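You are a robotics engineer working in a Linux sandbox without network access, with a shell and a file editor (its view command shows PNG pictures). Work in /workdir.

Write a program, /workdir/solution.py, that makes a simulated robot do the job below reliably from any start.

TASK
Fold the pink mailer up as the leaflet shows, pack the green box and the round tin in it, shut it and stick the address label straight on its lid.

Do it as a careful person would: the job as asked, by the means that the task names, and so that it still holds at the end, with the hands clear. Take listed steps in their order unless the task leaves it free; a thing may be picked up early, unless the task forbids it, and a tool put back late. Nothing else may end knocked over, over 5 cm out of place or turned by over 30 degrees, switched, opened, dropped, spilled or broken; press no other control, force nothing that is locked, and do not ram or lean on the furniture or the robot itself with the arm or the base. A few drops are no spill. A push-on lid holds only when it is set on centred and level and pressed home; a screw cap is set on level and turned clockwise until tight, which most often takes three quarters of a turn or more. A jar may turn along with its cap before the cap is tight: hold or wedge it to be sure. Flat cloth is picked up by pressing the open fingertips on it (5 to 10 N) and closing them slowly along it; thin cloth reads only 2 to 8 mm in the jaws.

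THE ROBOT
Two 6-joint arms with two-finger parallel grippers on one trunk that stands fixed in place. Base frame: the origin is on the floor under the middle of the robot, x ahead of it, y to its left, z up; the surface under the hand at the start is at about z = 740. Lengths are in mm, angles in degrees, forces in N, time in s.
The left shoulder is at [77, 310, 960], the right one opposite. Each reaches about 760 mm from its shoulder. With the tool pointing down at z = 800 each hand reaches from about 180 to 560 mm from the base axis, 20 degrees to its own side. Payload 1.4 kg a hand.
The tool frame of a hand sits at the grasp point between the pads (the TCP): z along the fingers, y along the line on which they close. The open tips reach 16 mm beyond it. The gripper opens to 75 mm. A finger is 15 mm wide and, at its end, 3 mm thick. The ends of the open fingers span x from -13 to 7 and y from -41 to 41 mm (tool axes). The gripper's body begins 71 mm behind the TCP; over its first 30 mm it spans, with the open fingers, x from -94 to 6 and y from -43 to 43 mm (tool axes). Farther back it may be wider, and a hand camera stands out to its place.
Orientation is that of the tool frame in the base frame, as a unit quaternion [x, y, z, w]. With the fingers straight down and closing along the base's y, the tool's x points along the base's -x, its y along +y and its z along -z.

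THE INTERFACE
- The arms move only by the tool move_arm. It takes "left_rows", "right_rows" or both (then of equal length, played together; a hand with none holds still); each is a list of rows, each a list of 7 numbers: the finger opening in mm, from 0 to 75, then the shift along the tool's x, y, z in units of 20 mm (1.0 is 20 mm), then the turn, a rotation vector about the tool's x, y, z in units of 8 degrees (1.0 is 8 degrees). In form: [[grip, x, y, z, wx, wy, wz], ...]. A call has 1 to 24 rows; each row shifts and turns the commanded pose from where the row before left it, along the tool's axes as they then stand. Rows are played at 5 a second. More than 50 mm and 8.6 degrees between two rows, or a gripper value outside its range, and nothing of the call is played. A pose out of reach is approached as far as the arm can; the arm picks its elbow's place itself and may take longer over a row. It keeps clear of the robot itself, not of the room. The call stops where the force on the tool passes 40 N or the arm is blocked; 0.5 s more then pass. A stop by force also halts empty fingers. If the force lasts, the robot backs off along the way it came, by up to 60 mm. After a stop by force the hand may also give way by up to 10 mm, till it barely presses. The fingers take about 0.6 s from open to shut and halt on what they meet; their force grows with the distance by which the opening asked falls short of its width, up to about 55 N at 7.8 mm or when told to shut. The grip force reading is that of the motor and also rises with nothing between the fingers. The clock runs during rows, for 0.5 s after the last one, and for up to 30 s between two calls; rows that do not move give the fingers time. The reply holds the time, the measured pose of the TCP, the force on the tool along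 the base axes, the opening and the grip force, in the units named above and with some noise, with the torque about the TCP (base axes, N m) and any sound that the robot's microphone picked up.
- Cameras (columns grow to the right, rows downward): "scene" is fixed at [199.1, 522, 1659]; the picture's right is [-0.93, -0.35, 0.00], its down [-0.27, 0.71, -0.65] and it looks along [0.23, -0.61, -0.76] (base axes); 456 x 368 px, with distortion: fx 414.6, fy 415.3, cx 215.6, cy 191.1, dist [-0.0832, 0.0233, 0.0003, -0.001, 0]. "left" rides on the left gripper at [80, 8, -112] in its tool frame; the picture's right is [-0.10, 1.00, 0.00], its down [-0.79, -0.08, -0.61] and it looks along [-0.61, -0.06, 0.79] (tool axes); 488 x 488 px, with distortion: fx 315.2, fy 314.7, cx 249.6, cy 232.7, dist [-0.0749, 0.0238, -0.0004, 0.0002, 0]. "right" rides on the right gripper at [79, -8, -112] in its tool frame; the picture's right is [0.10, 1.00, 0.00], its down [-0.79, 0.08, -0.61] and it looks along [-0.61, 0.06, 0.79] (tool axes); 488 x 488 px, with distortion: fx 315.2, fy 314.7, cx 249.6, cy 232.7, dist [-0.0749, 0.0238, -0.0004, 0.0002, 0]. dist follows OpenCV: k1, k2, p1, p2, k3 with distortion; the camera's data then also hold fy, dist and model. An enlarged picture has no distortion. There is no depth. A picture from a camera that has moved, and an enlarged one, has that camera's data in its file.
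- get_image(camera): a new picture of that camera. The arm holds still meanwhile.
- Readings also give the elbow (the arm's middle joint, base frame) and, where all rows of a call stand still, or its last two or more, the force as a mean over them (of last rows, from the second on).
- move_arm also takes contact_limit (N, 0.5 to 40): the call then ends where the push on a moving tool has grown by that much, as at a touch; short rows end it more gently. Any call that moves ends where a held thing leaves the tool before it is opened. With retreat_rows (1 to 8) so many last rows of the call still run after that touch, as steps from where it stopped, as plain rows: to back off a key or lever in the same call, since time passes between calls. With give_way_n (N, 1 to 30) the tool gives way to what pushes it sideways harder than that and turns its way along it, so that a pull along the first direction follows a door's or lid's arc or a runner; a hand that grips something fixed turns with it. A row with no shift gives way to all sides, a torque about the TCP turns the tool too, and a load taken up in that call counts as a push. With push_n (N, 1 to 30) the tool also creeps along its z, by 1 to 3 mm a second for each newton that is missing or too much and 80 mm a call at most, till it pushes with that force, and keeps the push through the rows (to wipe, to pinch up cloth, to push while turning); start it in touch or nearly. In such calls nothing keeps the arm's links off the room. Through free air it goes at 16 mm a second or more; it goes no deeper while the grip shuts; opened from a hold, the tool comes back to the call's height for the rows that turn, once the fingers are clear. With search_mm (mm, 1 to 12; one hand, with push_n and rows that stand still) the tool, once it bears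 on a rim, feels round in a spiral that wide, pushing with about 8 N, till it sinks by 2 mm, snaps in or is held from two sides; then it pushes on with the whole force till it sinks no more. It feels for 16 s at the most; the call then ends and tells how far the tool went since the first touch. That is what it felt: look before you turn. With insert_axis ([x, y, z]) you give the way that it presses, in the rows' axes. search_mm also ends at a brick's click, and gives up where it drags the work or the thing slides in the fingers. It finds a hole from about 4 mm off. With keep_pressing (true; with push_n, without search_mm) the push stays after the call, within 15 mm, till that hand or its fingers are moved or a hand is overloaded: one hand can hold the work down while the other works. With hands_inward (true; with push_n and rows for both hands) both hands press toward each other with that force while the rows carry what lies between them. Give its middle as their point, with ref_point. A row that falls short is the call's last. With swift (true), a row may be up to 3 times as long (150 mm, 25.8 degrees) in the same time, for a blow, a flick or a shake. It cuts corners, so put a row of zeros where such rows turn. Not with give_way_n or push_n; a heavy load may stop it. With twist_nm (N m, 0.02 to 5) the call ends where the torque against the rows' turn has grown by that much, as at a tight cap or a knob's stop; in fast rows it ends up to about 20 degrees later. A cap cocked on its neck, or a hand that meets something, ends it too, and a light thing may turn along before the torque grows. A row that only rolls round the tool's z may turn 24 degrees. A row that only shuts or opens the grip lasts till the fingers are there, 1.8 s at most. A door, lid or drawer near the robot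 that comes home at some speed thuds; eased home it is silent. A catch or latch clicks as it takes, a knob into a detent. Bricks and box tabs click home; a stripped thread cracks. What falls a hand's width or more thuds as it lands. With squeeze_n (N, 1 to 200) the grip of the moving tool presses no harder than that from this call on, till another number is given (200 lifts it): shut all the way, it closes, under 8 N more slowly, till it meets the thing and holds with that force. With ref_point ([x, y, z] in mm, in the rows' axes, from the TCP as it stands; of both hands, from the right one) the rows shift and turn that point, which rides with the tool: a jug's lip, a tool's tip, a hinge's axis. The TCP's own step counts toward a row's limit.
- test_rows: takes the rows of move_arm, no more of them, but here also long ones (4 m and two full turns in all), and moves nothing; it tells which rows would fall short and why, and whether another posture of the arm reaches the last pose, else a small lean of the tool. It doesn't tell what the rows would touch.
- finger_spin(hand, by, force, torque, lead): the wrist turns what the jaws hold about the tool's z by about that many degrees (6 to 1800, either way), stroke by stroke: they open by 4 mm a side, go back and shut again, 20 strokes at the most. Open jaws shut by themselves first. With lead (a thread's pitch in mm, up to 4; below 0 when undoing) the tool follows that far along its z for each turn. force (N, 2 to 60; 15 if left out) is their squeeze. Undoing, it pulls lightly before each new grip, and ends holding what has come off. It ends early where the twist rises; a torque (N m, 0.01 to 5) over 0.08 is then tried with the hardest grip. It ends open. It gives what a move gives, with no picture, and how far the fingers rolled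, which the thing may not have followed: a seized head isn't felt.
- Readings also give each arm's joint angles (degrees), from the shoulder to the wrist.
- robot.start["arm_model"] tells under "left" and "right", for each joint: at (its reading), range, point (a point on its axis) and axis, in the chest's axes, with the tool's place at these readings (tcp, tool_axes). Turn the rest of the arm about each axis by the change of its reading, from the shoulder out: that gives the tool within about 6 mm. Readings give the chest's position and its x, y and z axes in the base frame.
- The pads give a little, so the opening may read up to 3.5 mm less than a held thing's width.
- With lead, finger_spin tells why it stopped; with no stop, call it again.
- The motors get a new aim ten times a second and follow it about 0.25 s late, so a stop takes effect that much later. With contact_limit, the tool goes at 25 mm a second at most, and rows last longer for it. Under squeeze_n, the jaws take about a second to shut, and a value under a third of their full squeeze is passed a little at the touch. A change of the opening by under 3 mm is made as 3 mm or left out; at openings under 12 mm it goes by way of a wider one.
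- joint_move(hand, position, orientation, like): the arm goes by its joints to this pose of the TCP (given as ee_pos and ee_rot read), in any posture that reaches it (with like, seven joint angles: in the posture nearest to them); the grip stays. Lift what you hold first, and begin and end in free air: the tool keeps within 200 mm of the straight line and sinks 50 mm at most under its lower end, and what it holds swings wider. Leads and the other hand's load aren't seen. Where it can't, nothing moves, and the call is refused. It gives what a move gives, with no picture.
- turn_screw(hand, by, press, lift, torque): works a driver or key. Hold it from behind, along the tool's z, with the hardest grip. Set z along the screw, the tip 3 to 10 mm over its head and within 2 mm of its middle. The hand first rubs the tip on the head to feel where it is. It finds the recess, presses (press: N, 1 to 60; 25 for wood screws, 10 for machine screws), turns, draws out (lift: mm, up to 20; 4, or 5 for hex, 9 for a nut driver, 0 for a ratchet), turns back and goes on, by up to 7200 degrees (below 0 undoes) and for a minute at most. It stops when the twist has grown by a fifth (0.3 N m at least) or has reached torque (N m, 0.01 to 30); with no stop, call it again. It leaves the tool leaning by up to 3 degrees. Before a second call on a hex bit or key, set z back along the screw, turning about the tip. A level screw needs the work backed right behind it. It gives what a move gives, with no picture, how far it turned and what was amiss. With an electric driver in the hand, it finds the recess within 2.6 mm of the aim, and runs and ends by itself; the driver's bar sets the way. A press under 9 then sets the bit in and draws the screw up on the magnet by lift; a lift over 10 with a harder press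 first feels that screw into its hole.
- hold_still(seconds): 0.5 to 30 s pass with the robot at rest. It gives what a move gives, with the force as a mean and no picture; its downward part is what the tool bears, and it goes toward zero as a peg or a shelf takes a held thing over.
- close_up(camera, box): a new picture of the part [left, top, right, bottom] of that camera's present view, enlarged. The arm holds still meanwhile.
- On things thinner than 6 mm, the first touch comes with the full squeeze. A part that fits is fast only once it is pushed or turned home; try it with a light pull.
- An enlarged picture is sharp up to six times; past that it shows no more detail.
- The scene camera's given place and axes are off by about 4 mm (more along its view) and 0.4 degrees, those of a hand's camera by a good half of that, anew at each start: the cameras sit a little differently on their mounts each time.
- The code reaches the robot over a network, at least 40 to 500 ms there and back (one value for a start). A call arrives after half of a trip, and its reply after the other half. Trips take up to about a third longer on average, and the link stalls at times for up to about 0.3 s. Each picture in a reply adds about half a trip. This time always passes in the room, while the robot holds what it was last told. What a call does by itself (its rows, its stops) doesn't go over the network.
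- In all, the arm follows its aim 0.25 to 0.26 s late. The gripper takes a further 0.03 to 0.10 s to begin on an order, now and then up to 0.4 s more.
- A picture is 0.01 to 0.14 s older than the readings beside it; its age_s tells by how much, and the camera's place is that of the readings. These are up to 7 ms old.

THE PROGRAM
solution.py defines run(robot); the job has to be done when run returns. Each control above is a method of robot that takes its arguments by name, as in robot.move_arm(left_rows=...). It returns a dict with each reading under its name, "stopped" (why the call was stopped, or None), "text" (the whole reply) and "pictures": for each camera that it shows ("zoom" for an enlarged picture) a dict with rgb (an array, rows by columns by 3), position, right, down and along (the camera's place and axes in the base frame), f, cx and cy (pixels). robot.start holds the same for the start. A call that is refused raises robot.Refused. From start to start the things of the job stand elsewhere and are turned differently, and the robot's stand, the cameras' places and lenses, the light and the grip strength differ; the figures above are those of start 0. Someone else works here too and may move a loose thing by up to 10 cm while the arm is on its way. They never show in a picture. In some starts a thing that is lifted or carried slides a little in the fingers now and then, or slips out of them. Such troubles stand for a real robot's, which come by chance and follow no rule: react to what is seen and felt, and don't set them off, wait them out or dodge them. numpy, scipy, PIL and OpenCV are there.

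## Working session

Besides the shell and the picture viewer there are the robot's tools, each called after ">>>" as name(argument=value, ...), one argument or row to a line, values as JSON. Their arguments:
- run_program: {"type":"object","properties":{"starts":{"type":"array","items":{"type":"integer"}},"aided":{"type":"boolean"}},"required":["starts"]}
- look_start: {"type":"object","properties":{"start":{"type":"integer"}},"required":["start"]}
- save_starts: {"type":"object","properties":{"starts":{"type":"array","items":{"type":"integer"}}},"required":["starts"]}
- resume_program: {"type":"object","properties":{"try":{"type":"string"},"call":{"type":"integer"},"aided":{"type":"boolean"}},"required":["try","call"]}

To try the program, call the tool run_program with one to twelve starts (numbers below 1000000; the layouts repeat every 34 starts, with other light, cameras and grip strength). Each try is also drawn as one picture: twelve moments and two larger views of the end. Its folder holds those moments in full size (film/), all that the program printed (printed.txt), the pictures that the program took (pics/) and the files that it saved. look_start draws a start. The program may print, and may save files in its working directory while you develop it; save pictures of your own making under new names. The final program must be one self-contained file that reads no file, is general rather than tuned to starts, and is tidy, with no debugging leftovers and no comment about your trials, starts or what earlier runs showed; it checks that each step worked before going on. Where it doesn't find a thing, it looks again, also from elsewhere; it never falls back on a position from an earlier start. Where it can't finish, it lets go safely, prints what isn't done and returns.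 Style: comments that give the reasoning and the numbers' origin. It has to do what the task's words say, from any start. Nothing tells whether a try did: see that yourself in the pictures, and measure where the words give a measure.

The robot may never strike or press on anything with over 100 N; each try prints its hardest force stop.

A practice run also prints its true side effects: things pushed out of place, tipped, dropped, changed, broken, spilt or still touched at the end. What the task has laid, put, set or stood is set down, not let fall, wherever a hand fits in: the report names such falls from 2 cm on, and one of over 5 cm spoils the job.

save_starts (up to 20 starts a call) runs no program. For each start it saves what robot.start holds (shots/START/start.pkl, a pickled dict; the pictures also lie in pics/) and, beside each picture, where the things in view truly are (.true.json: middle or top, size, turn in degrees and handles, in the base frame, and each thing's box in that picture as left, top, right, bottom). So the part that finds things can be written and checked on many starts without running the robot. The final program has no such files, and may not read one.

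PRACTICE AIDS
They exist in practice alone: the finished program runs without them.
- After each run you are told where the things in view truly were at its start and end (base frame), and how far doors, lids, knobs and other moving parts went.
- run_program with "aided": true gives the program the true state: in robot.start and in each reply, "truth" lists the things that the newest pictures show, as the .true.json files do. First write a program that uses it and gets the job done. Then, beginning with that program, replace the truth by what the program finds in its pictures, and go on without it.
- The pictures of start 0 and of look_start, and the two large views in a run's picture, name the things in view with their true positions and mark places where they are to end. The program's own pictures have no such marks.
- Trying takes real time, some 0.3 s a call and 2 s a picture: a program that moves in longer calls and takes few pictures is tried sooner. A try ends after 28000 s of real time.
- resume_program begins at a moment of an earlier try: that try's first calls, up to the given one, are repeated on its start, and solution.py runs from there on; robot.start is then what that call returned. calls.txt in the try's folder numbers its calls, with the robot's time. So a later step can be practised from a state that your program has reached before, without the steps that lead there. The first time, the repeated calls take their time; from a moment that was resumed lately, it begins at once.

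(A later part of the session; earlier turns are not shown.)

```bash
cd /workdir; sed -n 300,600p src/k_job.py; cat src/z_dev.py
```

```text
        self.expect(side, {"back": 68})
        self.look(side, 110)

    def raise_front(self):
        side = self.lay_out("front", front_needs)
        self.look(side, 150)
        for _ in range(4):
            if self.fold(side, "front") < 9:
                self.start_crease(side, "front")
                self.look(side, 150)
        start = self.fold(side, "front")
        if start < 9:
            raise Failed("the front crease will not start")

        def against(angle):
            return before_front(start, angle, np.interp(angle, [min(start, 49), 50, 90, 135], [1.5, 4, 5, 6]))

        before = before_front(start, start, 0, gap=7)
        self.reach(side, [before.off(0, 0, 45), before.off(0, 0, 10)])
        self.holds[side] = "edge"
        self.move(side, [before.off(0, 0, -1), before.off(0, 0, 1)], 40)
        self.move(side, [against(angle) for angle in np.arange(start, 134, 5)] + [against(136)], 60)
        self.move(side, [pressing_front(force) for force in (12, 20, 28, 28)])
        self.hands.wait(10)
        self.peek()
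        leaving = [before_front(start, angle, 0) for angle in (95, 80, 70)]
        self.move(side, [against(angle) for angle in (136, 125, 110)] + leaving + [leaving[-1].off(0, 0, 50)], 60)
        self.holds[side] = None
        self.expect(side, {"front": 85})
        self.let_go(OTHER[side])
        self.look(side, 150)

    def sweep(self, side, flap, most, force, seconds):
        """Sweeps an ear or a wing inward with the shut fingers."""
        start = max(self.fold(side, flap), 0)
        behind = behind_flap(flap, self.mailer, start, gap=11)
        self.reach(side, [behind.off(0, 35, 70), behind.off(0, 35, 22), behind])
        self.holds[side] = "edge"
        angles = [start + 5] + [angle for angle in np.linspace(15, most, 9) if angle > start + 8]
        self.move(side, [behind_flap(flap, self.mailer, angle, np.interp(angle - start, [0, 30, 135], [0.5, 0.8 * force, force])) for angle in angles], 60)
        self.hands.wait(seconds)
        leaving = [behind_flap(flap, self.mailer, angle) for angle in (120, 100, 80, 65)]
        self.move(side, leaving + [leaving[-1].off(0, 45, 25), leaving[-1].off(0, 60, 75)], 80)
        self.holds[side] = None
        self.expect(side, {flap: 85})

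    def fold_ears(self, side):
        self.carry(OTHER[side], ear_needs(side, self.mailer))
        self.look(side)
        for ear, most in (("back ear", 145), ("front ear", 140)):
            if self.fold(side, ear) < 70:
                self.sweep(side, ear, most, 2, 6)
                self.look(side)

    def bend_side(self, side):
        """Lifts the side flap and bends the two creases of the wall's top."""
        holder = OTHER[side]
        self.carry(holder, side_needs(side, self.mailer))
        self.look(side, 160)
        if self.fold(side, "outer") < 25:
            # With the mailer lifted, a finger fits under the flap.
            held_down = self.hands.goal[holder]
            self.reach(side, [UNDER_FLAP.off(0, 38, 74), UNDER_FLAP.off(0, 38, 4)])
            self.go(holder, [held_down.off(0, 0, 33)])
            self.holds[side] = "edge"
            self.move(side, [UNDER_FLAP], 60)
            self.go(holder, [held_down.off(), held_down], 50)
            self.move(side, [under_side(outer, 121, 24, 46, 44, 1.5) for outer in (20, 32, 44)] + [under_side(45, WALL, -2, 45, 40, 1.5)], 80)
            outer = 45
        else:
            outer = min(self.fold(side, "outer"), 70)
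            self.reach(side, [on_side(outer, 0, 44).off(out=85), on_side(outer, 0, 36)], 80)
            self.holds[side] = "edge"
        self.move(side, [on_side(outer, 0, 0)] * 4, squeeze_n=30)
        self.move(side, [on_side(38, 30, 0, 3), on_side(28, 70, 0, 4), on_side(50, 40, 0, -1), on_side(70, 20, 0, -2, 19), on_side(90, 0, 0, -3, 19)], 70)
        self.move(side, [on_side(70, 15, 0), on_side(50, 28, 0), on_side(50, 28, 30), on_side(50, 28, 30).off(out=75)], squeeze_n=200)
        self.holds[side] = None
        self.expect(side, {"outer": 46, "top": 30})
        self.look(side, 160)

    def roll_side(self, side):
        holder = OTHER[side]
        self.carry(holder, side_needs(side, self.mailer))
        # The back ear goes into the wall only with the back wall upright; the first wall then keeps it so.
        if self.fold(side, "back") < 82:
            self.let_go(holder)
            self.look(holder)
            self.hold_lid(holder)
        self.look(side, 160)
        self.reach(side, ROLL_UP, 80)
        self.holds[side] = "wall"
        self.move(side, ROLL_IN[:4], 50)
        self.move(side, ROLL_IN[4:] + [on_roll(16, 0)] * 2, squeeze_n=50)
        # A light grip slides down the walls and takes the inner one's tabs home.
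        self.move(side, [on_roll(16, 22), on_roll(26, 22)])
        self.move(side, [on_roll(26, 0)] * 5, squeeze_n=6)
        self.move(side, [on_roll(21, 0, 12)] * 2, 30)
        self.move(side, [on_roll(21, 26), on_roll(90, 26).off(-6, 0, 0)], squeeze_n=200)
        self.holds[side] = None
        self.expect(side, {"outer": 90, "top": 85, "inner": 95, "back ear": 90, "front ear": 90})
        self.let_go(holder)
        self.look(side, 160)

    # ------------------------------------------------------------------------ packing and shutting

    def pack(self, name):
        if self.best_place(pack_needs())[1] != self.place_costs(self.mailer.place[None], pack_needs(), ())[0]:
            self.carry("right", pack_needs())
        self.stand_by("right")
        self.find(name)
        for _ in range(2):
            if self.best_grip(name)[2] > 45:
                self.slide(name, self.outline(self.mailer.place))
        self.look("left")
        block = self.find(name)
        grip, pitch, _ = self.best_grip(name)
        self.travel("left", grip.off(0, 0, 70))
        self.go("left", [grip.off(0, 0, 26), grip], 80)
        self.go("left", [grip.but(grip=0)] * 5, squeeze_n=15)
        self.holds["left"] = name
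        if not 36 < self.hands.width("left") < 47:
            raise Failed(f"the {name} is not in the jaws")
        del self.bench.blocks[name]
        self.go("left", [grip.off(0, 0, 70, grip=0)])
        self.load["left"] = balls((np.outer([-0.5, 0, 0.5], rz(block.yaw)[:, 0]) * (block.size[0] - block.size[1]) + 5 * UP) @ grip.R + TIP * UP, 24)
        self.reach("left", [in_box(name, 105, 0, pitch), in_box(name, 30, 0, pitch), in_box(name, 7, 0, pitch)], 80)
        self.load["left"] = np.zeros((0, 4))
        if self.hands.width("left") < 36:
            raise Failed(f"the {name} slipped out")
        self.move("left", [in_box(name, 7, 56, pitch)] * 3 + [in_box(name, 32, 56, pitch)], squeeze_n=200)
        if name == "green box":
            stick = At((-28, 0, 10), held(90), 0)
            self.move("left", [in_box(name, 32, 0, pitch), stick.off(0, 0, 22), stick])
            self.move("left", [At((5, 0, 10), held(90, 0, 8), 0, (2, 0, 0))], 60)
            self.move("left", [stick.off(18, 0, 2), stick.off(18, 0, 90)])
        else:
            self.move("left", [in_box(name, 100, 56, pitch)])
        self.holds["left"] = None
        self.packed.add(name)
        self.look("left")

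    def fold_wing(self, side):
        holder = OTHER[side]
        if self.holds[holder] != "tuck":
            self.stand_by(side)
            self.look(holder)
            self.hold_tuck(holder)
        self.look(side)
        self.sweep(side, "wing", 152, 3, 4)
        self.look(side)

    def bend_tuck(self):
        self.stand_by("left")
        self.hold_tuck("right")
        self.move("right", [on_tuck(tuck, 0, 6, min(tuck / 16, 1)) for tuck in (8, 16, 30, 45, 60, 74)], 60)
        self.hands.wait(4)
        self.move("right", [on_tuck(60, 0, 3, 0.5), on_tuck(45, 0), on_tuck(45, 30), on_tuck(45, 30).off(out=40)], 80)
        self.holds["right"] = None
        self.expect("right", {"tuck": 43})
        self.look("right", 110)

    def shut(self):
        self.stand_by("left")
        lid, tuck = self.fold("right", "lid") + self.fold("right", "back") - 90, self.fold("right", "tuck")
        self.reach("right", [over_ridge(lid, tuck, 5, 60).off(0, 0, 30), over_ridge(lid, tuck, 2, 60).off(0, 0, 4)], 80)
        self.holds["right"] = "ridge"
        for way in SHUTTING:
            self.move("right", way, 40)
        self.hands.wait(3)
        self.move("right", [SHUTTING[-1][-1].off(0, 0, z) for z in (0, 25, 70)], 60)
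        self.holds["right"] = None
        self.expect("right", {"lid": 90, "tuck": 90, "left wing": 90, "right wing": 90})
        self.look("right", 110)

    def stick_label(self):
        self.stand_by("left")
        label = self.find("label")

        def at_feeder(depth, z, grip, lean):
            return at_label(depth, z, grip, lean).into("right", label.centre, label.yaw)

        def on_mailer(depth, z, grip, lean=60):
            return at_label(depth + 1, LID_TOP + z, grip, lean)

        # The flatter the hand lies the less it bends the label, but the nearer its wrist comes to the stand.
        lean = min((60, 52, 45, 40), key=lambda lean: self.strain("right", at_feeder(-22, 2, 30, lean), ("label", "feeder")) - lean / 2)
        self.travel("right", at_feeder(-24, 25, 30, lean))
        self.go("right", [at_feeder(-22, 2, 30, lean), at_feeder(12, 2, 30, lean)], 60)
        self.go("right", [at_feeder(12, 3, grip, lean) for grip in (15, 0, 0)], squeeze_n=200)
        self.go("right", [at_feeder(8, 25, 0, lean), at_feeder(-5, 70, 0, lean)], 50)
        self.reach("right", [on_mailer(12, 85, 0), on_mailer(25, 50, 0), on_mailer(24, 38, 0)], 50)
        self.move("right", [on_mailer(17, 22, 0), on_mailer(13, 8, 0), on_mailer(12, 3, 0)], 40)
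        # The glue holds on to the lower finger, so the other hand keeps the label down while that one leaves.
        self.reach("left", [on_top(18, 50, 80), on_top(18, 0, 25)])
        self.move("left", [on_top(18, 0), on_top(18, 0, press=8)], 40)
        self.move("right", [on_mailer(15, 8, 12)] * 3, 40)
        self.move("right", [on_mailer(4, 9, 12), on_mailer(-8, 10, 12), on_mailer(-20, 14, 12), on_mailer(-25, 50, 12, 50)], 30)
        self.stand_by("right")
        for v in (0, 19, -19):
            self.move("left", [on_top(18, v, 12), on_top(22, v), on_top(22, v, press=4), on_top(-22, v, press=4), on_top(-22, v), on_top(-22, v, 12)], 60)
        self.move("left", [on_top(-10, 0, 70)])
        self.labelled = True
        self.look("left")

    # ------------------------------------------------------------------------ all of it

    def look_round(self):
        sights = self.learn_arms()[0]
        views = [view for view, _ in sights]
        self.table = {side: table_colour([view for view in views if view.side == side]) for side in SIDES}
        for side in SIDES:
            for x, y, az, pitch in ((560, 250, 165, 22), (430, 330, 180, 5)):
                self.face(side, vec(x, SIGN[side] * y, TABLE), az, pitch, distance=400)
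                views.append(self.hands.view(side))
        masks = [colour_masks(view, self.table[view.side]) for view in views]
        things = {}
        for name in THINGS:
            found = [block for block in (spot(view, mask, name) for view, mask in zip(views, masks)) if block]
            if found:
                things[name] = min(found, key=lambda block: block.misfit + block.range / 300)
        self.bench = survey(views, masks, self.mailer, things)
        self.packed, self.labelled = set(), False

    def insist(self, what, done, attempt, *args):
        """Tries a step until the pictures show it done."""
        for _ in range(self.TRIES):
            if done():
                return
            try:
                attempt(*args)
            except Failed as why:
                print(f"{what}: {why}")
                self.recover()
        if not done():
            raise Failed(what)

    def recover(self):
        for side in SIDES:
            with suppress(Failed):
                self.let_go(side)
            self.holds[side], self.load[side] = None, np.zeros((0, 4))
        self.stand_by("right")
        self.look("left")

    def steps(self):
        fold = self.fold
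        yield "raising the back wall", lambda: fold("left", "back") > 55, self.raise_back
        yield "raising the front wall", lambda: fold("left", "front") > 78, self.raise_front
        for side in SIDES:
            yield f"folding the {side} ears in", lambda: min(fold(side, "back ear"), fold(side, "front ear")) >= 70, self.fold_ears, side
        for side in SIDES[::-1]:
            yield f"bending the {side} flap", lambda: fold(side, "outer") > 30 and fold(side, "top") + fold(side, "inner") > 12, self.bend_side, side
            yield f"rolling the {side} wall", lambda: fold(side, "outer") > 82, self.roll_side, side
        for name in LOOSE:
            yield f"packing the {name}", lambda: name in self.packed, self.pack, name
        yield "placing the mailer", lambda: self.ready, self.make_ready
        for side in SIDES[::-1]:
            yield f"folding the {side} wing in", lambda: fold(side, "wing") > 82, self.fold_wing, side
        yield "bending the tuck flap", lambda: fold("right", "tuck") > 35, self.bend_tuck
        yield "shutting the lid", lambda: fold("right", "back") + fold("right", "lid") > 174, self.shut
        yield "sticking the label on", lambda: self.labelled, self.stick_label

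    ready = False

    def make_ready(self):
        self.carry("right", shut_needs())
        self.let_go("right")
        self.ready = True


# ---------------------------------------------------------------- development aids
import pickle, os, sys, time, glob, traceback, json
np.set_printoptions(precision=1, suppress=True, linewidth=220)
_log = open('log.txt', 'w', buffering=1)
def log(*a): _log.write(' '.join(map(str, a)) + '\n')
NAMES = {'front':'front wall','back':'back wall','lid':'lid','tuck':'tuck flap'}
SHORT = {'front':'F','back':'B','lid':'lid','tuck':'tuck'}
for _s in SIDES:
    for _a,_b,_k in (('front ear','front ear','fe'),('back ear','back ear','be'),('outer','outer wall','o'),('top','wall top','t'),('inner','inner wall','i'),('wing','lid wing','w')):
        NAMES[f'{_s} {_a}'] = f'{_s} {_b}'; SHORT[f'{_s} {_a}'] = _s[0].upper()+_k
class Dev: moved = 0; job = None; truth = {}; n = 0; gauge = None; t = 0; shots = 0
def true_place():
    m = Dev.truth.get('pink mailer')
    return None if m is None else gauged(vec(*m['centre'][:2], m['yaw'] + 90))
def gauged(p):
    if Dev.gauge is None: return p
    a, b = Dev.gauge; d = rz(b[2] - a[2])[:2, :2] @ (p[:2] - a[:2]) + b[:2]
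    return vec(*d, p[2] + b[2] - a[2])
def true_folds(): return {k: Dev.truth['pink mailer ' + n]['now'] for k, n in NAMES.items() if 'pink mailer ' + n in Dev.truth}
def fold_line(f): return ' '.join(f'{SHORT[k]}={v:.0f}' for k, v in f.items() if k in SHORT and abs(v) > 0.6)
def truth_line():
    m = Dev.truth.get('pink mailer')
    return (f"{true_place()} tilt {m['tilt']} " if m else '') + fold_line(true_folds())
class Counting:
    def __init__(s, robot): s._r = robot; s.start = robot.start; s.Refused = robot.Refused
    def __getattr__(s, k):
        f = getattr(s._r, k)
        def g(**kw):
            try: r = f(**kw)
            except s.Refused as e: log('    ! refused', k, str(e)[:200]); raise
            Dev.n += 1; Dev.t = r.get('t', Dev.t)
            if 't' in r: Dev.moved = Dev.n
            if r.get('truth') is not None and r.get('pictures'): Dev.truth.update({t['name']: t for t in r['truth']}); Dev.fresh = {t['name'] for t in r['truth']}
            if k in ('move_arm', 'joint_move', 'hold_still'):
                for line in r['text'].split('\n'):
                    if not line.startswith(('t:', 'stops so far', 'left_', 'right_', 'left joints', 'right joints', 'chest')): log('    !', line[:230])
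            return r
        return g
_play = Hands.play
def _logged_play(self, tracks, **options):
    out = _play(self, tracks, **options); m = Dev.job.mailer if Dev.job else None
    o, M = (m.origin, m.R) if m else (np.zeros(3), np.eye(3))
    where = [f.name for f in traceback.extract_stack()[:-1] if f.name not in ('play', 'move', '<module>', 'run', 'main', 'do', '<lambda>', 'go', 'reach', 'insist', 'face', 'dev_run')][-2:]
    for s, tr in tracks.items():
        p, Rr = self.pose(s); a = tr.way[-1]
        log(f"#{Dev.n} {self.reply['t']} {'/'.join(where)} {s[0].upper()}{len(tr.way)} at {M.T@(p-o)} d {M.T@(p-a.tip)} r {M.T@turn_of(Rr@a.R.T)} F {M.T@self.reply[s+'_contact_force']}{' w %.1f' % self.width(s) if a.grip < 74 else ''}", out[1] or '')
        LAGS.append((s, tr.aims[-1], self.joints(s), tr.aims[-1] - tr.aims[max(-2, -len(tr.aims))], norm(a.push), self.trim[s], self.slack[s], where[-1], Dev.n))
    return out
LAGS = []
Hands.play = _logged_play
def scene_shot(j, tag='', half=190, centre=None):
    sc = Dev.scene; d = np.array([sc['right'], sc['down'], sc['along']]) @ ((j.mailer.at(20, 0, 50) if centre is None else centre) - sc['position'])
    x, y, w = sc['cx'] + sc['f']*d[0]/d[2], sc['cy'] + sc['f']*d[1]/d[2], sc['f']*half/d[2]
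    r = j.hands.robot.close_up(camera='scene', box=[max(0,x-w), max(0,y-w*.8), min(455,x+w), min(367,y+w*.8)])
    cv2.imwrite(f'v{Dev.n:03d}{tag}.jpg', r['pictures']['zoom']['rgb'][..., ::-1]); log(f'#{Dev.n}   >> {tag}', truth_line())
def slim(view):
    d = dict(vars(view))
    for k in ('tint', 'pink', 'dark', 'border'): d.pop(k, None)
    return d
def begin(robot, cls):
    Dev.scene = {k: v for k, v in robot.start['pictures']['scene'].items() if k != 'rgb'}
    Dev.truth = {t['name']: t for t in robot.start.get('truth') or []}
    Dev.job = cls(Counting(robot)); return Dev.job

DRY = bool(os.environ.get('DRY'))
class Pk(pickle.Pickler):
    def persistent_id(s, o):
        if isinstance(o, type) and o.__module__ == Job.__module__: return o.__name__
        if isinstance(o, Counting): return 'robot'
def unpk(path, robot):
    class U(pickle.Unpickler):
        def persistent_load(s, k): return robot if k == 'robot' else globals()[k]
    return U(open(path, 'rb')).load()
def thing_truth(name):
    t = Dev.truth.get({'tin': 'round tin', 'label': 'address label'}.get(name, name))
    return None if t is None else vec(*gauged(vec(*t['centre'][:2], t['yaw'] + 90 * (name == 'label'))), t['centre'][2])
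class DevJob(Job):
    cheat = True; extra = False
    def measure(self, views):
        if DRY:
            M_[0] = self.mailer; return
        prior = self.mailer; t0 = time.process_time()
        if not self.cheat or hasattr(Job, 'measure'): Job.measure(self, views)
        got = self.mailer; side = views[0].side
        rec = dict(n=Dev.n, step=Dev.step, views=[slim(v) for v in views], prior=(prior.place, prior.folds), holds=dict(self.holds))
        if Dev.aided:
            missing = [k for k, n in NAMES.items() if 'pink mailer ' + n not in Dev.fresh]
            if missing: self.hands.robot.get_image(camera='scene')
            if self.extra: rec['more'] = [slim(self.hands.view(OTHER[side]))]
            tp, tf = true_place(), true_folds(); tp[2] = prior.yaw + wrap(tp[2] - prior.yaw, 180)
            rec['truth'] = tp, tf, Dev.truth['pink mailer']['tilt'], Dev.truth['pink mailer']['centre'][2]
            bad = {SHORT[k]: round(got.folds[k] - v) for k, v in tf.items() if abs(got.folds[k] - v) > 4}
            log(f'#{Dev.n} LOOK {side[0]} true', truth_line(), '| moved', tp - prior.place, '| err', got.place - tp, bad, f'{time.process_time()-t0:.1f}s')
            if self.cheat: self.mailer = Mailer((*tp[:2], TABLE), rz(tp[2]), tf)
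        else: log(f'#{Dev.n} LOOK {side[0]}', got.place, fold_line(got.folds), '| moved', got.place - prior.place, f'sup {got.support:.2f}', f'{time.process_time()-t0:.1f}s')
        rec['got'] = got.place, got.folds
        for v in rec['views'] + rec.get('more', []): v['rgb'] = cv2.imencode('.png', v['rgb'])[1]
        pickle.dump(rec, open(f'look{Dev.n:04d}.pkl', 'wb'))
    def peek(self, tag=''):
        if DRY or not Dev.aided: return
        if tag: return scene_shot(self, tag)
        self.hands.robot.get_image(camera='scene'); log(f'#{Dev.n}   >>', truth_line())
    def find(self, name):
        if DRY:
            b = self.bench.blocks[name]; self.face('right' if name == 'label' else 'left', b.centre, 170, 12, distance=330); return b
        b = super().find(name); log(f'#{Dev.n} FIND', name, b.centre, round(b.yaw, 1), round(b.misfit, 2), 'true', thing_truth(name)); return b
    def best_place(self, needs, skip=()):
        t0 = time.process_time(); p, c = super().best_place(needs, skip); log('   PLAN', self.mailer.place, '->', p, f'cost {c:.0f}', skip, f'{time.process_time()-t0:.1f}s'); return p, c
    def best_slide(self, name, room):
        at, shift = super().best_slide(name, room); log('   SLIDE', name, at.tip, shift, at.R[:, 2] * 10); return at, shift
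    def best_grip(self, name):
        out = super().best_grip(name); log('   GRIP', name, out[0].R[:, 2] * 10, out[1:]); return out
    def travel(self, side, goal):
        try: super().travel(side, goal)
        except Failed as e: log('   ! travel:', e); raise
    def look_round(self):
        if not DRY:
            super().look_round()
            t = Dev.truth.get('pink mailer')
            if t: Dev.gauge = vec(*t['centre'][:2], t['yaw'] + 90), self.mailer.place
            log('SURVEY', self.mailer.place, 'gauge', Dev.gauge, 'edge', self.bench.edge, {k: (b.centre, round(b.yaw)) for k, b in self.bench.blocks.items()}); return
        T = Dev.truth; self.mailer = M_[0]; self.packed, self.labelled = set(), False
        for a in self.hands.arm.values(): a.errors = a.errors * 0
        for s in SIDES: self.hands.anchor(s)
        x0 = max(self.mailer.points('rim')[:, 0].max() + 10, 550); C = Bench.CELLS
        self.bench = Bench(np.where((C[:, 0] > x0) & (C[:, 1] > -350) & (C[:, 1] < 40), 20 + 2.2 * (C[:, 0] - x0), 0), 190)
        for k in THINGS:
            t = thing_truth(k); self.bench.note(k, Block((*t[:2], TABLE + THINGS[k][1]), t[2], THINGS[k][0]))
def dev_run(robot, upto=None, cheat=True, extra=False, tries=2):
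    resume = robot.start['t'] > 1; Job.TRIES = tries
    if resume:
        key = lambda r: vec(r['t'], *r['left_joint angles'], *r['right_joint angles'])
        cks = [(norm(np.load(f) - key(robot.start)), -os.path.getmtime(f), f[:-4]) for f in glob.glob('/workdir/runs/*/ck*.npy')]
        d, _, path = min(cks); log('RESUME', path, round(d, 1))
        c = Counting(robot); j, d = unpk(path + '.pkl', c); Dev.job = j
        for k, v in d.items(): setattr(Dev, k, v)
        Dev.n = Dev.moved = d.get('moved', Dev.n - 1)
    else:
        j = begin(robot, DevJob); Dev.k = 0; Dev.step = 'survey'
    Dev.aided = robot.start.get('truth') is not None; j.cheat = cheat and Dev.aided; j.extra = extra
    try:
        if not resume: j.look_round()
        for k, step in enumerate(j.steps()):
            if k < Dev.k: continue
            Dev.k, Dev.step = k, step[0]
            if not DRY: Pk(open(f'ck{k}.pkl', 'wb')).dump((j, {a: getattr(Dev, a) for a in ('k', 'n', 'gauge', 'truth', 'scene', 't', 'step', 'moved')}))
            if not DRY: r = j.hands.reply; np.save(f'ck{k}.npy', vec(r['t'], *r['left_joint angles'], *r['right_joint angles']))
            if k == upto: break
            log(f'#{Dev.n} {Dev.t} ===== ck{k} @{Dev.moved}', step[0]); j.insist(*step)
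        log(f'#{Dev.n} {Dev.t} ===== END @{Dev.moved} cpu {time.process_time():.0f}')
    except Failed as e: log('===== FAILED', e); print('FAILED', e)
    except Exception: log(traceback.format_exc()); print(traceback.format_exc()[-300:])
    pickle.dump(LAGS, open('lags.pkl', 'wb'))
_print = print
def print(*a): log('   PRINT', *a); _print(*a)
M_ = [None]
def resumed(robot):
    key = lambda r: vec(r['t'], *r['left_joint angles'], *r['right_joint angles'])
    d, _, path = min((norm(np.load(f) - key(robot.start)), -os.path.getmtime(f), f[:-4]) for f in glob.glob('/workdir/runs/*/ck*.npy'))
    log('RESUME', path, round(d, 1)); j, d = unpk(path + '.pkl', Counting(robot)); Dev.job = j
    for k, v in d.items(): setattr(Dev, k, v)
    Dev.n = Dev.moved = d.get('moved', Dev.n - 1); Dev.aided = robot.start.get('truth') is not None; j.cheat = Dev.aided
    return j
def tip_shot(j, side, finger=0, half=60, tag=''):
    g = j.hands.width(side) / 2 * finger; x, y = 249.6 + 315 * (g + 8 * (1 if side == 'right' else -1)) / 150, 232.7 - 315 * 0.1
    if not hasattr(Dev, 'mount'): Dev.mount = {}
    if side not in Dev.mount: Dev.mount[side] = j.hands.view(side)
    v = Dev.mount[side]; v.eye, v.R = j.hands.arm[side].camera(j.hands.joints(side), v.mount); p, R = j.hands.pose(side)
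    x, y = v.project(p + g * R[:, 1])
    r = j.hands.robot.close_up(camera=side, box=[max(0, x - half), max(0, y - half), min(487, x + half), min(487, y + half)])
    cv2.imwrite(f'v{Dev.n:03d}{tag}.jpg', r['pictures']['zoom']['rgb'][..., ::-1]); log(f'#{Dev.n}   >> {tag}', truth_line())
```

View /workdir/start0/pics/000_scene.png

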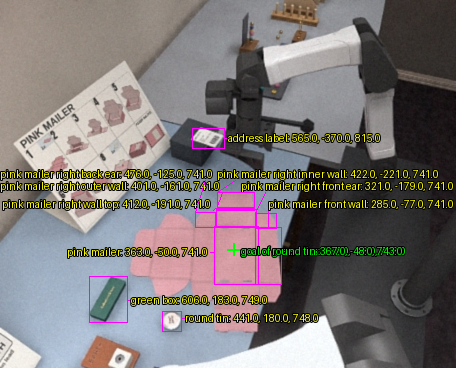

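```bash
cd /workdir; cat tmp/e93.py; cat tmp/lg.sh tmp/st.sh tmp/dryall.sh dry.sh; ls runs | tail -30
```

```text
def pinch2(wall, angles, edge, bias=-1.5, press=24, pitch=3, above=1.1, bearing=0, wide=71.5, pull=0):
    hinge, out, axis = PANELS[wall].hinge, PANELS[wall].out, PANELS[wall].axis
    def rim(angle): return hinge + turn(axis * angle) @ (vec(*edge, CARD / 2) - hinge)
    across = rz(bearing) @ out
    inner, hold = vec(*rim(0)[:2], CARD) - wide * across, -press * UP
    upright = turn(axis * bias) @ held(90 + bearing, pitch)
    way = []
    for angle in angles:
        span = rim(angle) - inner
        tilt = atand(span[2], span @ out) - np.degrees(np.arcsin(above / np.hypot(span @ out, span[2])))
        Q = turn(axis * tilt)
        jaws = Q @ across * (span @ Q @ across) / 2
        lift = 2 * turn(axis * angle) @ UP
        way.append(At(inner + jaws - 2 * UP, Q @ upright, 30, hold - pull * out, cross(-jaws, hold - pull * out) + cross(span, lift)))
    return At(inner + 37.5 * across - 5 * UP, upright, 75, hold, cross(-20 * across, hold)), way


def run(robot):
    j = resumed(robot); out = open('out.txt', 'w', buffering=1)
    def state(wall):
        r = j.hands.reply; j.hands.robot.get_image(camera='scene'); f = true_folds(); p, R = j.hands.pose(side)
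        inner = (p - j.mailer.origin) @ j.mailer.R - PANELS[wall].out * abs(R[:, 1] @ j.mailer.R[:, 0]) * j.hands.width(side) / 2
        return f"[w{r[side+'_width']:.0f} g{r[side+'_grip_force']:.0f} u{inner[0]:.0f} B{f[wall]:.0f} e{f[side+' '+wall+' ear']:.0f}]"
    back = dict(bearing=11, edge=(109.5, 99), wide=70); front = dict(edge=(-111.5, 74))
    for wall, trials in (('front', ((6, front | dict(bearing=-11, wide=70.5)), (6, front | dict(bearing=-11, wide=70.5, pitch=12)), (6, front | dict(bearing=-20, wide=69.5, pitch=12)), (6, front | dict(pitch=14)), (4, front | dict(bearing=-11, wide=70.5)))),):
        side = j.lay_out(wall, lambda side: [(OTHER[side], on_base('front', 10))] + [(side, at) for _, kw in trials for d, w in [pinch2(wall, [41], press=22, **kw)] for at in (d, w[0])]); j.move(OTHER[side], [on_base(wall, 10)]); j.look(side, 110)
        for sq, kw in trials:
            down, way = pinch2(wall, np.arange(2.6, 42, 3.5), press=22, **kw)
            j.reach(side, [down.off(0, 0, 35), down.off(0, 0, 20)], squeeze_n=200)
            j.move(side, [down.off(0, 0, 14)], 40); j.move(side, [down.off(0, 0, 2), down], 40)
            j.move(side, [down.but(grip=30)] * 2, squeeze_n=sq); s = state(wall)
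            for k in range(0, len(way), 2):
                j.move(side, way[k:k + 2], 40); s += f' {6+3.5*k:.0f}:' + state(wall)
                if true_folds()[wall] < 1 and k: break
            j.move(side, [j.hands.goal[side].but(tip=way[k].tip, R=way[k].R, grip=75, push=way[k].push, twist=way[k].twist), way[0].off(0, 0, 30, grip=75)], squeeze_n=200)
            out.write(f'{wall} {side} {sq} {kw.get("pull")} {s} rest {state(wall)}\n')
            if true_folds()[wall] > 5: break
        j.let_go(OTHER[side]); j.look(side, 110)
#!/bin/bash
# usage: lg.sh [pattern [from]] : compact log of the newest run (or the runs matching pattern)
cd /workdir; ds=${1:+$(ls -d runs/$1/)}; ds=${ds:-$(ls -dt runs/*/ | head -1)}
for d in $ds; do echo "== $d"; awk -v p="${2:-.}" '$0~p{f=1} f' $d/log.txt | grep -v "travel/travel\|PLAN" | sed -E 's/^(#[0-9]+) [0-9.]+ [a-z_]+\//\1 /; s/  +/ /g; s/\[ /[/g; s/ \]/]/g' | cut -c1-${W:-170}; done
#!/bin/bash
# usage: st.sh pattern : only the looks, peeks and notes of these runs
cd /workdir; for d in $(ls -d runs/$1/); do echo "== $d"; awk -v p="${2:-.}" '$0~p{f=1} f' $d/log.txt | grep -E ">>|LOOK|=====|PRINT|!|Error|FIND|SLIDE" | sed -E 's/  +/ /g; s/\[ /[/g; s/ \]/]/g; s/ tilt 0//; s/\| err.*//; s/>> \[[^]]*\]/>>/' | cut -c1-${W:-170}; done
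#!/bin/bash
cd /workdir; printf '%s\n' "$@" | xargs -P2 -I{} sh -c 'python3 tmp/fake.py {} > tmp/dry/out{}.txt 2>&1'
for n in "$@"; do echo "== $n: $(grep -ac SLIDE tmp/dry/$n/log.txt) slides; costs $(grep -a 'PLAN.*()' tmp/dry/$n/log.txt | sed 's/.*cost \([0-9]*\).*/\1/' | awk '$1>15' | tr '\n' ' ') $(tail -1 tmp/dry/$n/log.txt | cut -c1-100)"; grep -a 'PRINT\|! travel' tmp/dry/$n/log.txt | sort | uniq -c | head -4 | cut -c1-150; done
#!/bin/bash
# usage: dry.sh START : kinematic dry run of solution.py
mkdir -p /workdir/tmp/dry; cd /workdir/tmp/dry; DRY=1 python3 -c "
import pickle,runpy
class R: start=pickle.load(open('/workdir/shots/$1/start.pkl','rb')); Refused=RuntimeError
try: runpy.run_path('/workdir/solution.py')['run'](R())
except Exception as e:
    import traceback; print(traceback.format_exc()[-600:])
"; if [ -z "$2" ]; then grep -A1 TIGHT log.txt | grep -v '^--'; tail -1 log.txt; else cat log.txt; fi
078_start87
078_start94
078_start98
079_start39
079_start48
079_start62
080_start39
080_start43
080_start48
080_start51
080_start56
080_start60
080_start62
080_start65
081_start39
082_start48
083_start48
084_start48
085_start48
086_start48
087_start48
088_start48
089_start39
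089_start43
089_start48
089_start62
090_start39
091_start39
092_start39
093_start39
```

```bash
cd /workdir; for s in 48 39 43; do tmp/lg.sh "089*$s" "ck0" | head -14; grep PLAN runs/089_start$s/log.txt | head -2; done; cat runs/091*/out.txt runs/092*/out.txt | cut -c1-330
```

```text
== runs/089_start48/
#57 64.5 ===== ck0 @56 raising the back wall
#59 hold_base R3 at [-28.4 -67. 17.9] d [-0.4 -1. -1.3] r [-0.2 0. -0.3] F [0.4 -1.9 2.9] 
#60 hold_base R5 at [-31.3 -67.8 4.1] d [-3.3 -1.8 -1.] r [-0.6 0.3 0.1] F [-0.2 -1.1 10.2] 
#61 lay_out R2 at [-28.3 -69.6 4.6] d [-0.3 -3.6 -0.5] r [-0.6 -0.1 -0.3] F [-1.6 -0.1 7.8] 
#62 haul R2 at [-12.5 -79. 4.9] d [0.2 -1.9 -0.2] r [-0.5 -0.1 0.2] F [-3. 1.8 4.3] 
#63 lay_out R8 at [-36.2 -70.6 1.2] d [-8.2 -4.6 -2.] r [-1.3 1. 0.3] F [-2.2 1. 24.2] 
#67 LOOK l true [336.2 -49.3 3.] tilt 0 | moved [-9.3 5.8 3.] | err [9.3 -5.8 -3.] {} 0.0s
#69 start_crease L2 at [76.3 92.7 25.5] d [-1.5 1. -0.3] r [0. 0.3 0.2] F [-1.5 1.3 1.5] 
#70 start_crease L2 at [78.4 91.1 13.3] d [0.6 -0.5 1.5] r [-0.3 0. 0.1] F [3.2 -3.4 0.3] 
#71 start_crease L13 at [75.8 92.4 -1.] d [-2.1 0.7 1.2] r [-0.4 0.7 -0.1] F [1.6 -0.1 27.1] 
#72 start_crease L2 at [74.8 91.6 -1.1] d [-3. -0.1 1.1] r [-0.5 0.8 0.1] F [0.2 0.2 27.2] w 71.4 
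#74 start_crease L26 at [55.6 90.2 10.1] d [-8.4 -0.3 -12.4] r [-0.6 2.7 -0.8] F [0.5 -0.2 21.3] w 29.6 
#75 >> [337.2 -49.3 3.] tilt 0 
   PLAN [321.2 -43.3   4. ] -> [342. -55.   0.] cost 1 () 0.3s
   PLAN [321.2 -43.3   4. ] -> [342. -67.   0.] cost 145 () 0.3s
== runs/089_start39/
#57 67.2 ===== ck0 @56 raising the back wall
#59 hold_base R3 at [-28.8 -66.3 18.3] d [-0.8 -0.3 -0.8] r [-0.4 0.5 0.] F [-1.4 -0.6 2.2] 
#60 hold_base R5 at [-29.7 -66.6 5.5] d [-1.7 -0.6 0.3] r [-0.2 0.5 -0.] F [-1.4 0.8 8.2] 
#61 lay_out R7 at [-35.7 -67.4 2.4] d [-7.7 -1.4 -0.9] r [-0.4 1.7 0.1] F [-0.6 -0.1 23.] 
#65 LOOK l true [323.5 -71.7 2.8] tilt 0 | moved [0. 0. 0.] | err [0. 0. 0.] {} 0.0s
#67 start_crease L2 at [76.5 92.4 25.9] d [-1.3 0.7 0.1] r [0. 0. -0.1] F [0.3 0.2 0.8] 
#68 start_crease L2 at [77.8 91.5 12.2] d [-0. -0.2 0.4] r [0. 0. -0.1] F [-4.8 5.3 1.6] 
#69 start_crease L13 at [74.2 91.7 -5.7] d [-3.6 -0. -3.5] r [0. 0.9 -0.1] F [4.4 -4.8 25.3] 
#70 start_crease L2 at [72.3 91.4 -5.3] d [-5.5 -0.2 -3.1] r [-0.1 1. -0.1] F [3.2 -3.5 26.] w 70.9 
#72 start_crease L26 at [48.8 88. 6.2] d [-15.2 -2.5 -16.4] r [0. 3.9 -1.3] F [0.4 -3.9 19.8] w 31.7 
#73 >> [323.5 -71.7 2.8] tilt 0 Lbe=1
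#74 start_crease L23 at [80.8 94.2 61.] d [2.9 2.5 -0.8] r [0.2 -0.2 0.2] F [5.3 -5.5 -1.7] 
#78 LOOK l true [323.5 -71.7 2.8] tilt 0 Lbe=1 | moved [0. 0. 0.] | err [0. 0. 0.] {'B': 14} 0.0s
   PLAN [323.5 -71.7   2.8] -> [323.5 -71.7   2.8] cost 0 () 0.0s
   PLAN [323.5 -71.7   2.8] -> [342. -12.  12.] cost 23 () 0.3s
== runs/089_start43/
#57 86.3 ===== ck0 @56 raising the back wall
#59 hold_base R3 at [-26.5 -64.8 21.3] d [1.5 1.2 2.1] r [0.1 -0.1 -0.2] F [2.7 1.6 0.3] 
#60 hold_base R5 at [-31.1 -68.5 4.9] d [-3.1 -2.5 -0.2] r [-0.6 0.3 0.1] F [-1.6 -1.6 12.8] 
#61 lay_out R2 at [-27.1 -69.8 5.1] d [0.9 -3.8 -0.] r [-0.8 -0.3 -0.4] F [-2.7 0.2 6.3] 
#62 haul R3 at [4.9 -73.4 5.1] d [0.8 -1.3 -0.1] r [-0.4 -0.1 0.] F [-3.1 0.4 7.1] 
#63 lay_out R8 at [-39. -73.8 -1.8] d [-11. -7.8 -5.1] r [-1.8 1.6 0.5] F [-3.7 -2.2 28.8] 
#67 LOOK l true [305.3 63. 6.9] tilt 0 | moved [-18.9 6.6 7.] | err [18.9 -6.6 -7.] {} 0.0s
#69 start_crease L2 at [76.2 91.5 27.] d [-1.6 -0.2 1.2] r [0.1 0. -0.2] F [0.3 0.1 1.5] 
#70 start_crease L2 at [76.7 90.5 12.1] d [-1.1 -1.2 0.3] r [0.1 0. -0.3] F [2. -1.3 0.6] 
#71 start_crease L13 at [75. 90.7 1.3] d [-2.8 -1. 3.5] r [-0.5 0.7 -0.3] F [-0.9 1.2 31.2] 
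 ! stopped in row 1 (left hand): the force on the tool passed its limit at 40 N (the readings are from after the stop); the commanded pose is now the measured one
#72 start_crease L2 at [71.4 95. 5.1] d [-6.4 3.3 7.3] r [0.5 1.7 -0.1] F [0.6 -1.8 0.] w 72.0 stopped in row 1 (left hand): the force on the tool passed its limit at 40 
 PRINT raising the back wall: stopped in row 1 (left hand): the force on the tool passed its limit at 40 N (the readings are from after the stop); the commanded pose is n
   PLAN [274.3  59.   10.9] -> [320.  55.   0.] cost 3 () 0.3s
   PLAN [274.3  59.   10.9] -> [320. 142.   0.] cost 111 () 0.3s
back left 6 None [w73 g4 u39 B0 e0] 6:[w70 g6 u41 B3 e6] 13:[w70 g5 u38 B7 e11] 20:[w67 g9 u38 B12 e17] 27:[w66 g6 u37 B16 e22] 34:[w63 g6 u39 B23 e23] 41:[w59 g5 u40 B28 e23] rest [w75 g0 u37 B6 e7]
front right 6 None [w71 g8 u-43 B0 e0] 6:[w71 g8 u-43 B4 e0] 13:[w70 g6 u-42 B11 e0] 20:[w29 g0 u-52 B0 e0] rest [w75 g0 u-41 B0 e0]
front right 8 6 [w74 g9 u-44 B0 e0] 6:[w73 g8 u-40 B4 e0] 13:[w73 g6 u-39 B12 e0] 20:[w35 g0 u-39 B0 e0] rest [w75 g0 u-37 B0 e0]
front right 12 10 [w73 g10 u-43 B0 e0] 6:[w73 g9 u-39 B4 e0] 13:[w73 g15 u-37 B12 e0] 20:[w53 g0 u-36 B0 e0] rest [w75 g0 u-39 B0 e0]
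```

```bash
cd /workdir; cat tmp/load.py tmp/brk.py tmp/sub.py tmp/fake.py; ls shots | tr '\n' ' '
```

```text
import glob,pickle,time,json,sys
for _f in sorted(glob.glob('/workdir/src/[a-y]_*.py')): exec(compile(open(_f).read(),_f,'exec'))
np.set_printoptions(precision=2,suppress=True,linewidth=220)
def truth0(n):
    T={}
    for cc in ['scene','left','right']:
        for t in json.load(open(f'/workdir/shots/{n%34}/pics/000_{cc}.true.json'))['things']: T[t['name']]=t
    return T
def draw(view,m,size=None):
    im=view.rgb[...,::-1].copy(); S=2; im=cv2.resize(im,None,fx=S,fy=S,interpolation=cv2.INTER_CUBIC)
    for p in view.contour()[0]: 
        x,y=np.round((p+.5)*S-.5).astype(int)
        if 0<=y<im.shape[0] and 0<=x<im.shape[1]: im[y,x]=(0,255,255)
    if m is not None:
        P,W,_=m.edges(view.eye); k=view.sees(P)
        for p,kk in zip(view.project(P),k): cv2.circle(im,np.round((p+.5)*S-.5).astype(int).tolist(),2,(0,160,0) if kk else (255,0,0),-1)
    return im if size is None else cv2.resize(im,(size,size*im.shape[0]//im.shape[1]),interpolation=cv2.INTER_AREA)
def sheet(ims,cols,out='/workdir/tmp/a.png'):
    H=max(i.shape[0] for i in ims); W=max(i.shape[1] for i in ims)
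    ims=[cv2.copyMakeBorder(i,0,H-i.shape[0],0,W-i.shape[1],0) for i in ims]; ims+=[ims[0]*0]*(-len(ims)%cols)
    cv2.imwrite(out,np.vstack([np.hstack(ims[i:i+cols]) for i in range(0,len(ims),cols)]))
def label(im,t): cv2.putText(im,str(t),(4,18),0,.6,(0,0,0),4); cv2.putText(im,str(t),(4,18),0,.6,(0,255,255),1); return im
def unslim(d):
    v=View(dict(rgb=d['rgb'],position=d['eye'],right=d['R'][:,0],down=d['R'][:,1],along=d['R'][:,2],f=d['focal'][0],fy=d['focal'][1],cx=d['middle'][0],cy=d['middle'][1],dist=d['dist']),d['robot'])
    for k in ('side','joints','mount'):
        if k in d: setattr(v,k,d[k])
    return v
def dataset(r):
    D=pickle.load(open(f'/workdir/runs/{r}/data.pkl','rb')); n=int(r.split('start')[1]); T=truth0(n); t=T['pink mailer']
    a=vec(*t['centre'][:2],t['yaw']+90); b=D['place']; G={}
    for k,v in T.items():
        if "centre" not in v: continue
        G[k]=vec(*(rz(b[2]-a[2])[:2,:2]@(vec(*v['centre'][:2])-a[:2])+b[:2]),v['centre'][2],v.get('yaw',0)+b[2]-a[2])
    return D,Mailer((0,0,TABLE),np.eye(3)).placed(*b),G
exec(open('/workdir/tmp/load.py').read())
class FakeHands:
    def __init__(s,st): s.arm={k:Arm(st,k) for k in SIDES}
def planner(n,bench=None):
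    st=pickle.load(open(f'/workdir/shots/{n%34}/start.pkl','rb')); j=Job.__new__(Job); j.hands=FakeHands(st); T=truth0(n)
    j.mailer=Mailer((*T['pink mailer']['centre'][:2],740),rz(T['pink mailer']['yaw']+90))
    x0=max(j.mailer.points('rim')[:,0].max()+10,550); C=Bench.CELLS
    j.bench=bench or Bench(np.where((C[:,0]>x0)&(C[:,1]>-350)&(C[:,1]<40),20+2.2*(C[:,0]-x0),0),190)
    if not bench:
        for k,nm in(('green box','green box'),('tin','round tin'),('label','address label')):
            t=T[nm]; j.bench.note(k,Block((*t['centre'][:2],740+THINGS[k][1]),t['yaw']+90*(k=='label'),THINGS[k][0]))
    return j
def breakdown(j,needs,place):
    for k,(side,a) in enumerate(needs):
        at=a.into(side,*level(np.array(place,float))); arm=j.hands.arm[side]; q=arm.solve(at.tip,at.R); aim=q+arm.lead(q,at.push,at.twist)
        print(k,side[0],a.tip.round(),'q',q.round(),'lead',(aim-q).round(),'m %.0f %.0f body %.0f bench %.0f'%(arm.margin(q),arm.margin(aim),body_gap(arm_at(arm.chain(aim),at.grip)),j.bench.gap(arm_at(arm.real(q),at.grip))),'cost %.0f'%j.strain(side,at))
def sub(f,a,b,n=1):
    f='/workdir/src/'+[x for x in __import__('os').listdir('/workdir/src') if x.startswith(f)][0]
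    s=open(f).read(); assert s.count(a)>=1,(f,a); assert n==0 or s.count(a)==1,('many',f,a); open(f,'w').write(s.replace(a,b))
"""kinematic stand-in for the robot, to catch slips before a real run"""
import pickle,sys,os,runpy,numpy as np
os.environ['DRY']='1'; n=int(sys.argv[1]); os.makedirs(f'/workdir/tmp/dry/{n}',exist_ok=True); os.chdir(f'/workdir/tmp/dry/{n}')
G=runpy.run_path('/workdir/solution.py'); G=G['run'].__globals__; globals().update({k:v for k,v in G.items() if not k.startswith('__') and k!='n'})
st=pickle.load(open(f'/workdir/shots/{n}/start.pkl','rb'))
class R:
    start=st; Refused=RuntimeError
    def __init__(s):
        s.arm={k:Arm(st,k) for k in SIDES}; s.r=dict(st); s.r.update(stopped=None,text='t:'); s.r.pop('pictures')
        for a in s.arm.values(): a.errors=a.errors*0
    def q(s,k): return np.array(s.r[k+'_joint angles'])[Arm.USED]
    def joint_move(s,**k): return dict(s.r)
    def hold_still(s,seconds): s.r['t']+=seconds; return dict(s.r)
    def move_arm(s,**kw):
        for k in SIDES:
            if k+'_rows' in kw:
                p,Q=s.arm[k].chain(s.q(k))[:2]; lim=3 if kw.get('swift') else 1
                for r in kw[k+'_rows']:
                    r=np.array(r); assert norm(r[1:4])<=2.5*lim and norm(r[4:])<=1.075*lim and 0<=r[0]<=75,r
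                    p=p+Q@r[1:4]*20; Q=Q@turn(r[4:]*8)
                s.r[k+'_joint angles']=np.insert(s.arm[k].solve(p+16*Q[:,2],Q),2,0); s.r[k+'_width']=max(r[0],42 if G['Dev'].job and G['Dev'].job.holds[k] in ('tin','green box') or G['Dev'].step.startswith('packing') and k=='left' else 2.3); nrow=len(kw[k+'_rows'])
        s.r['t']=round(s.r['t']+nrow*.2+.8,1); return dict(s.r)
    def get_image(s,camera):
        pic=dict(st['pictures'][camera]); s.r['t']=round(s.r['t']+.4,1)
        if camera!='scene':
            p0,R0=s.arm[camera].chain(np.array(st[camera+'_joint angles'])[Arm.USED])[:2]; p,Q=s.arm[camera].chain(s.q(camera))[:2]
            pic['position']=p+Q@R0.T@(pic['position']-p0)
            for k in('right','down','along'): pic[k]=Q@R0.T@pic[k]
        return dict(s.r,pictures={camera:pic})
        v=View(pic,np.zeros((1,4))); im=np.zeros((v.rgb.shape[0]*2,v.rgb.shape[1]*2,3),'u1')+np.uint8([155,168,184])
        for name,(Q,t) in M.frames.items():
            c=PANELS[name].corners; c=np.vstack([np.linspace(a,b,6) for a,b in zip(c,np.roll(c,-1,0))])+[0,0,1.4]
            cv2.fillPoly(im,[np.round(v.project(c@Q.T+t)*2+.5).astype('i4')],(210,152,156))
        pic['rgb']=cv2.resize(im,None,fx=.5,fy=.5,interpolation=cv2.INTER_AREA)
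        return dict(s.r,pictures={camera:pic})
    def close_up(s,camera,box): r=s.get_image(camera); r['pictures']={'zoom':r['pictures'][camera]}; return r
T={t['name']:t for c in('scene','left','right') for t in json.load(open(f'/workdir/shots/{n}/pics/000_{c}.true.json'))['things']}
M=Mailer((*T['pink mailer']['centre'][:2],740),rz(T['pink mailer']['yaw']+90))
G['M_'][0]=M; st['truth']=list(T.values()); G['run'](R())
0 1 10 11 12 13 14 15 16 17 18 19 2 20 21 22 23 24 25 26 27 28 29 3 30 31 32 33 4 5 6 7 8 9 
```

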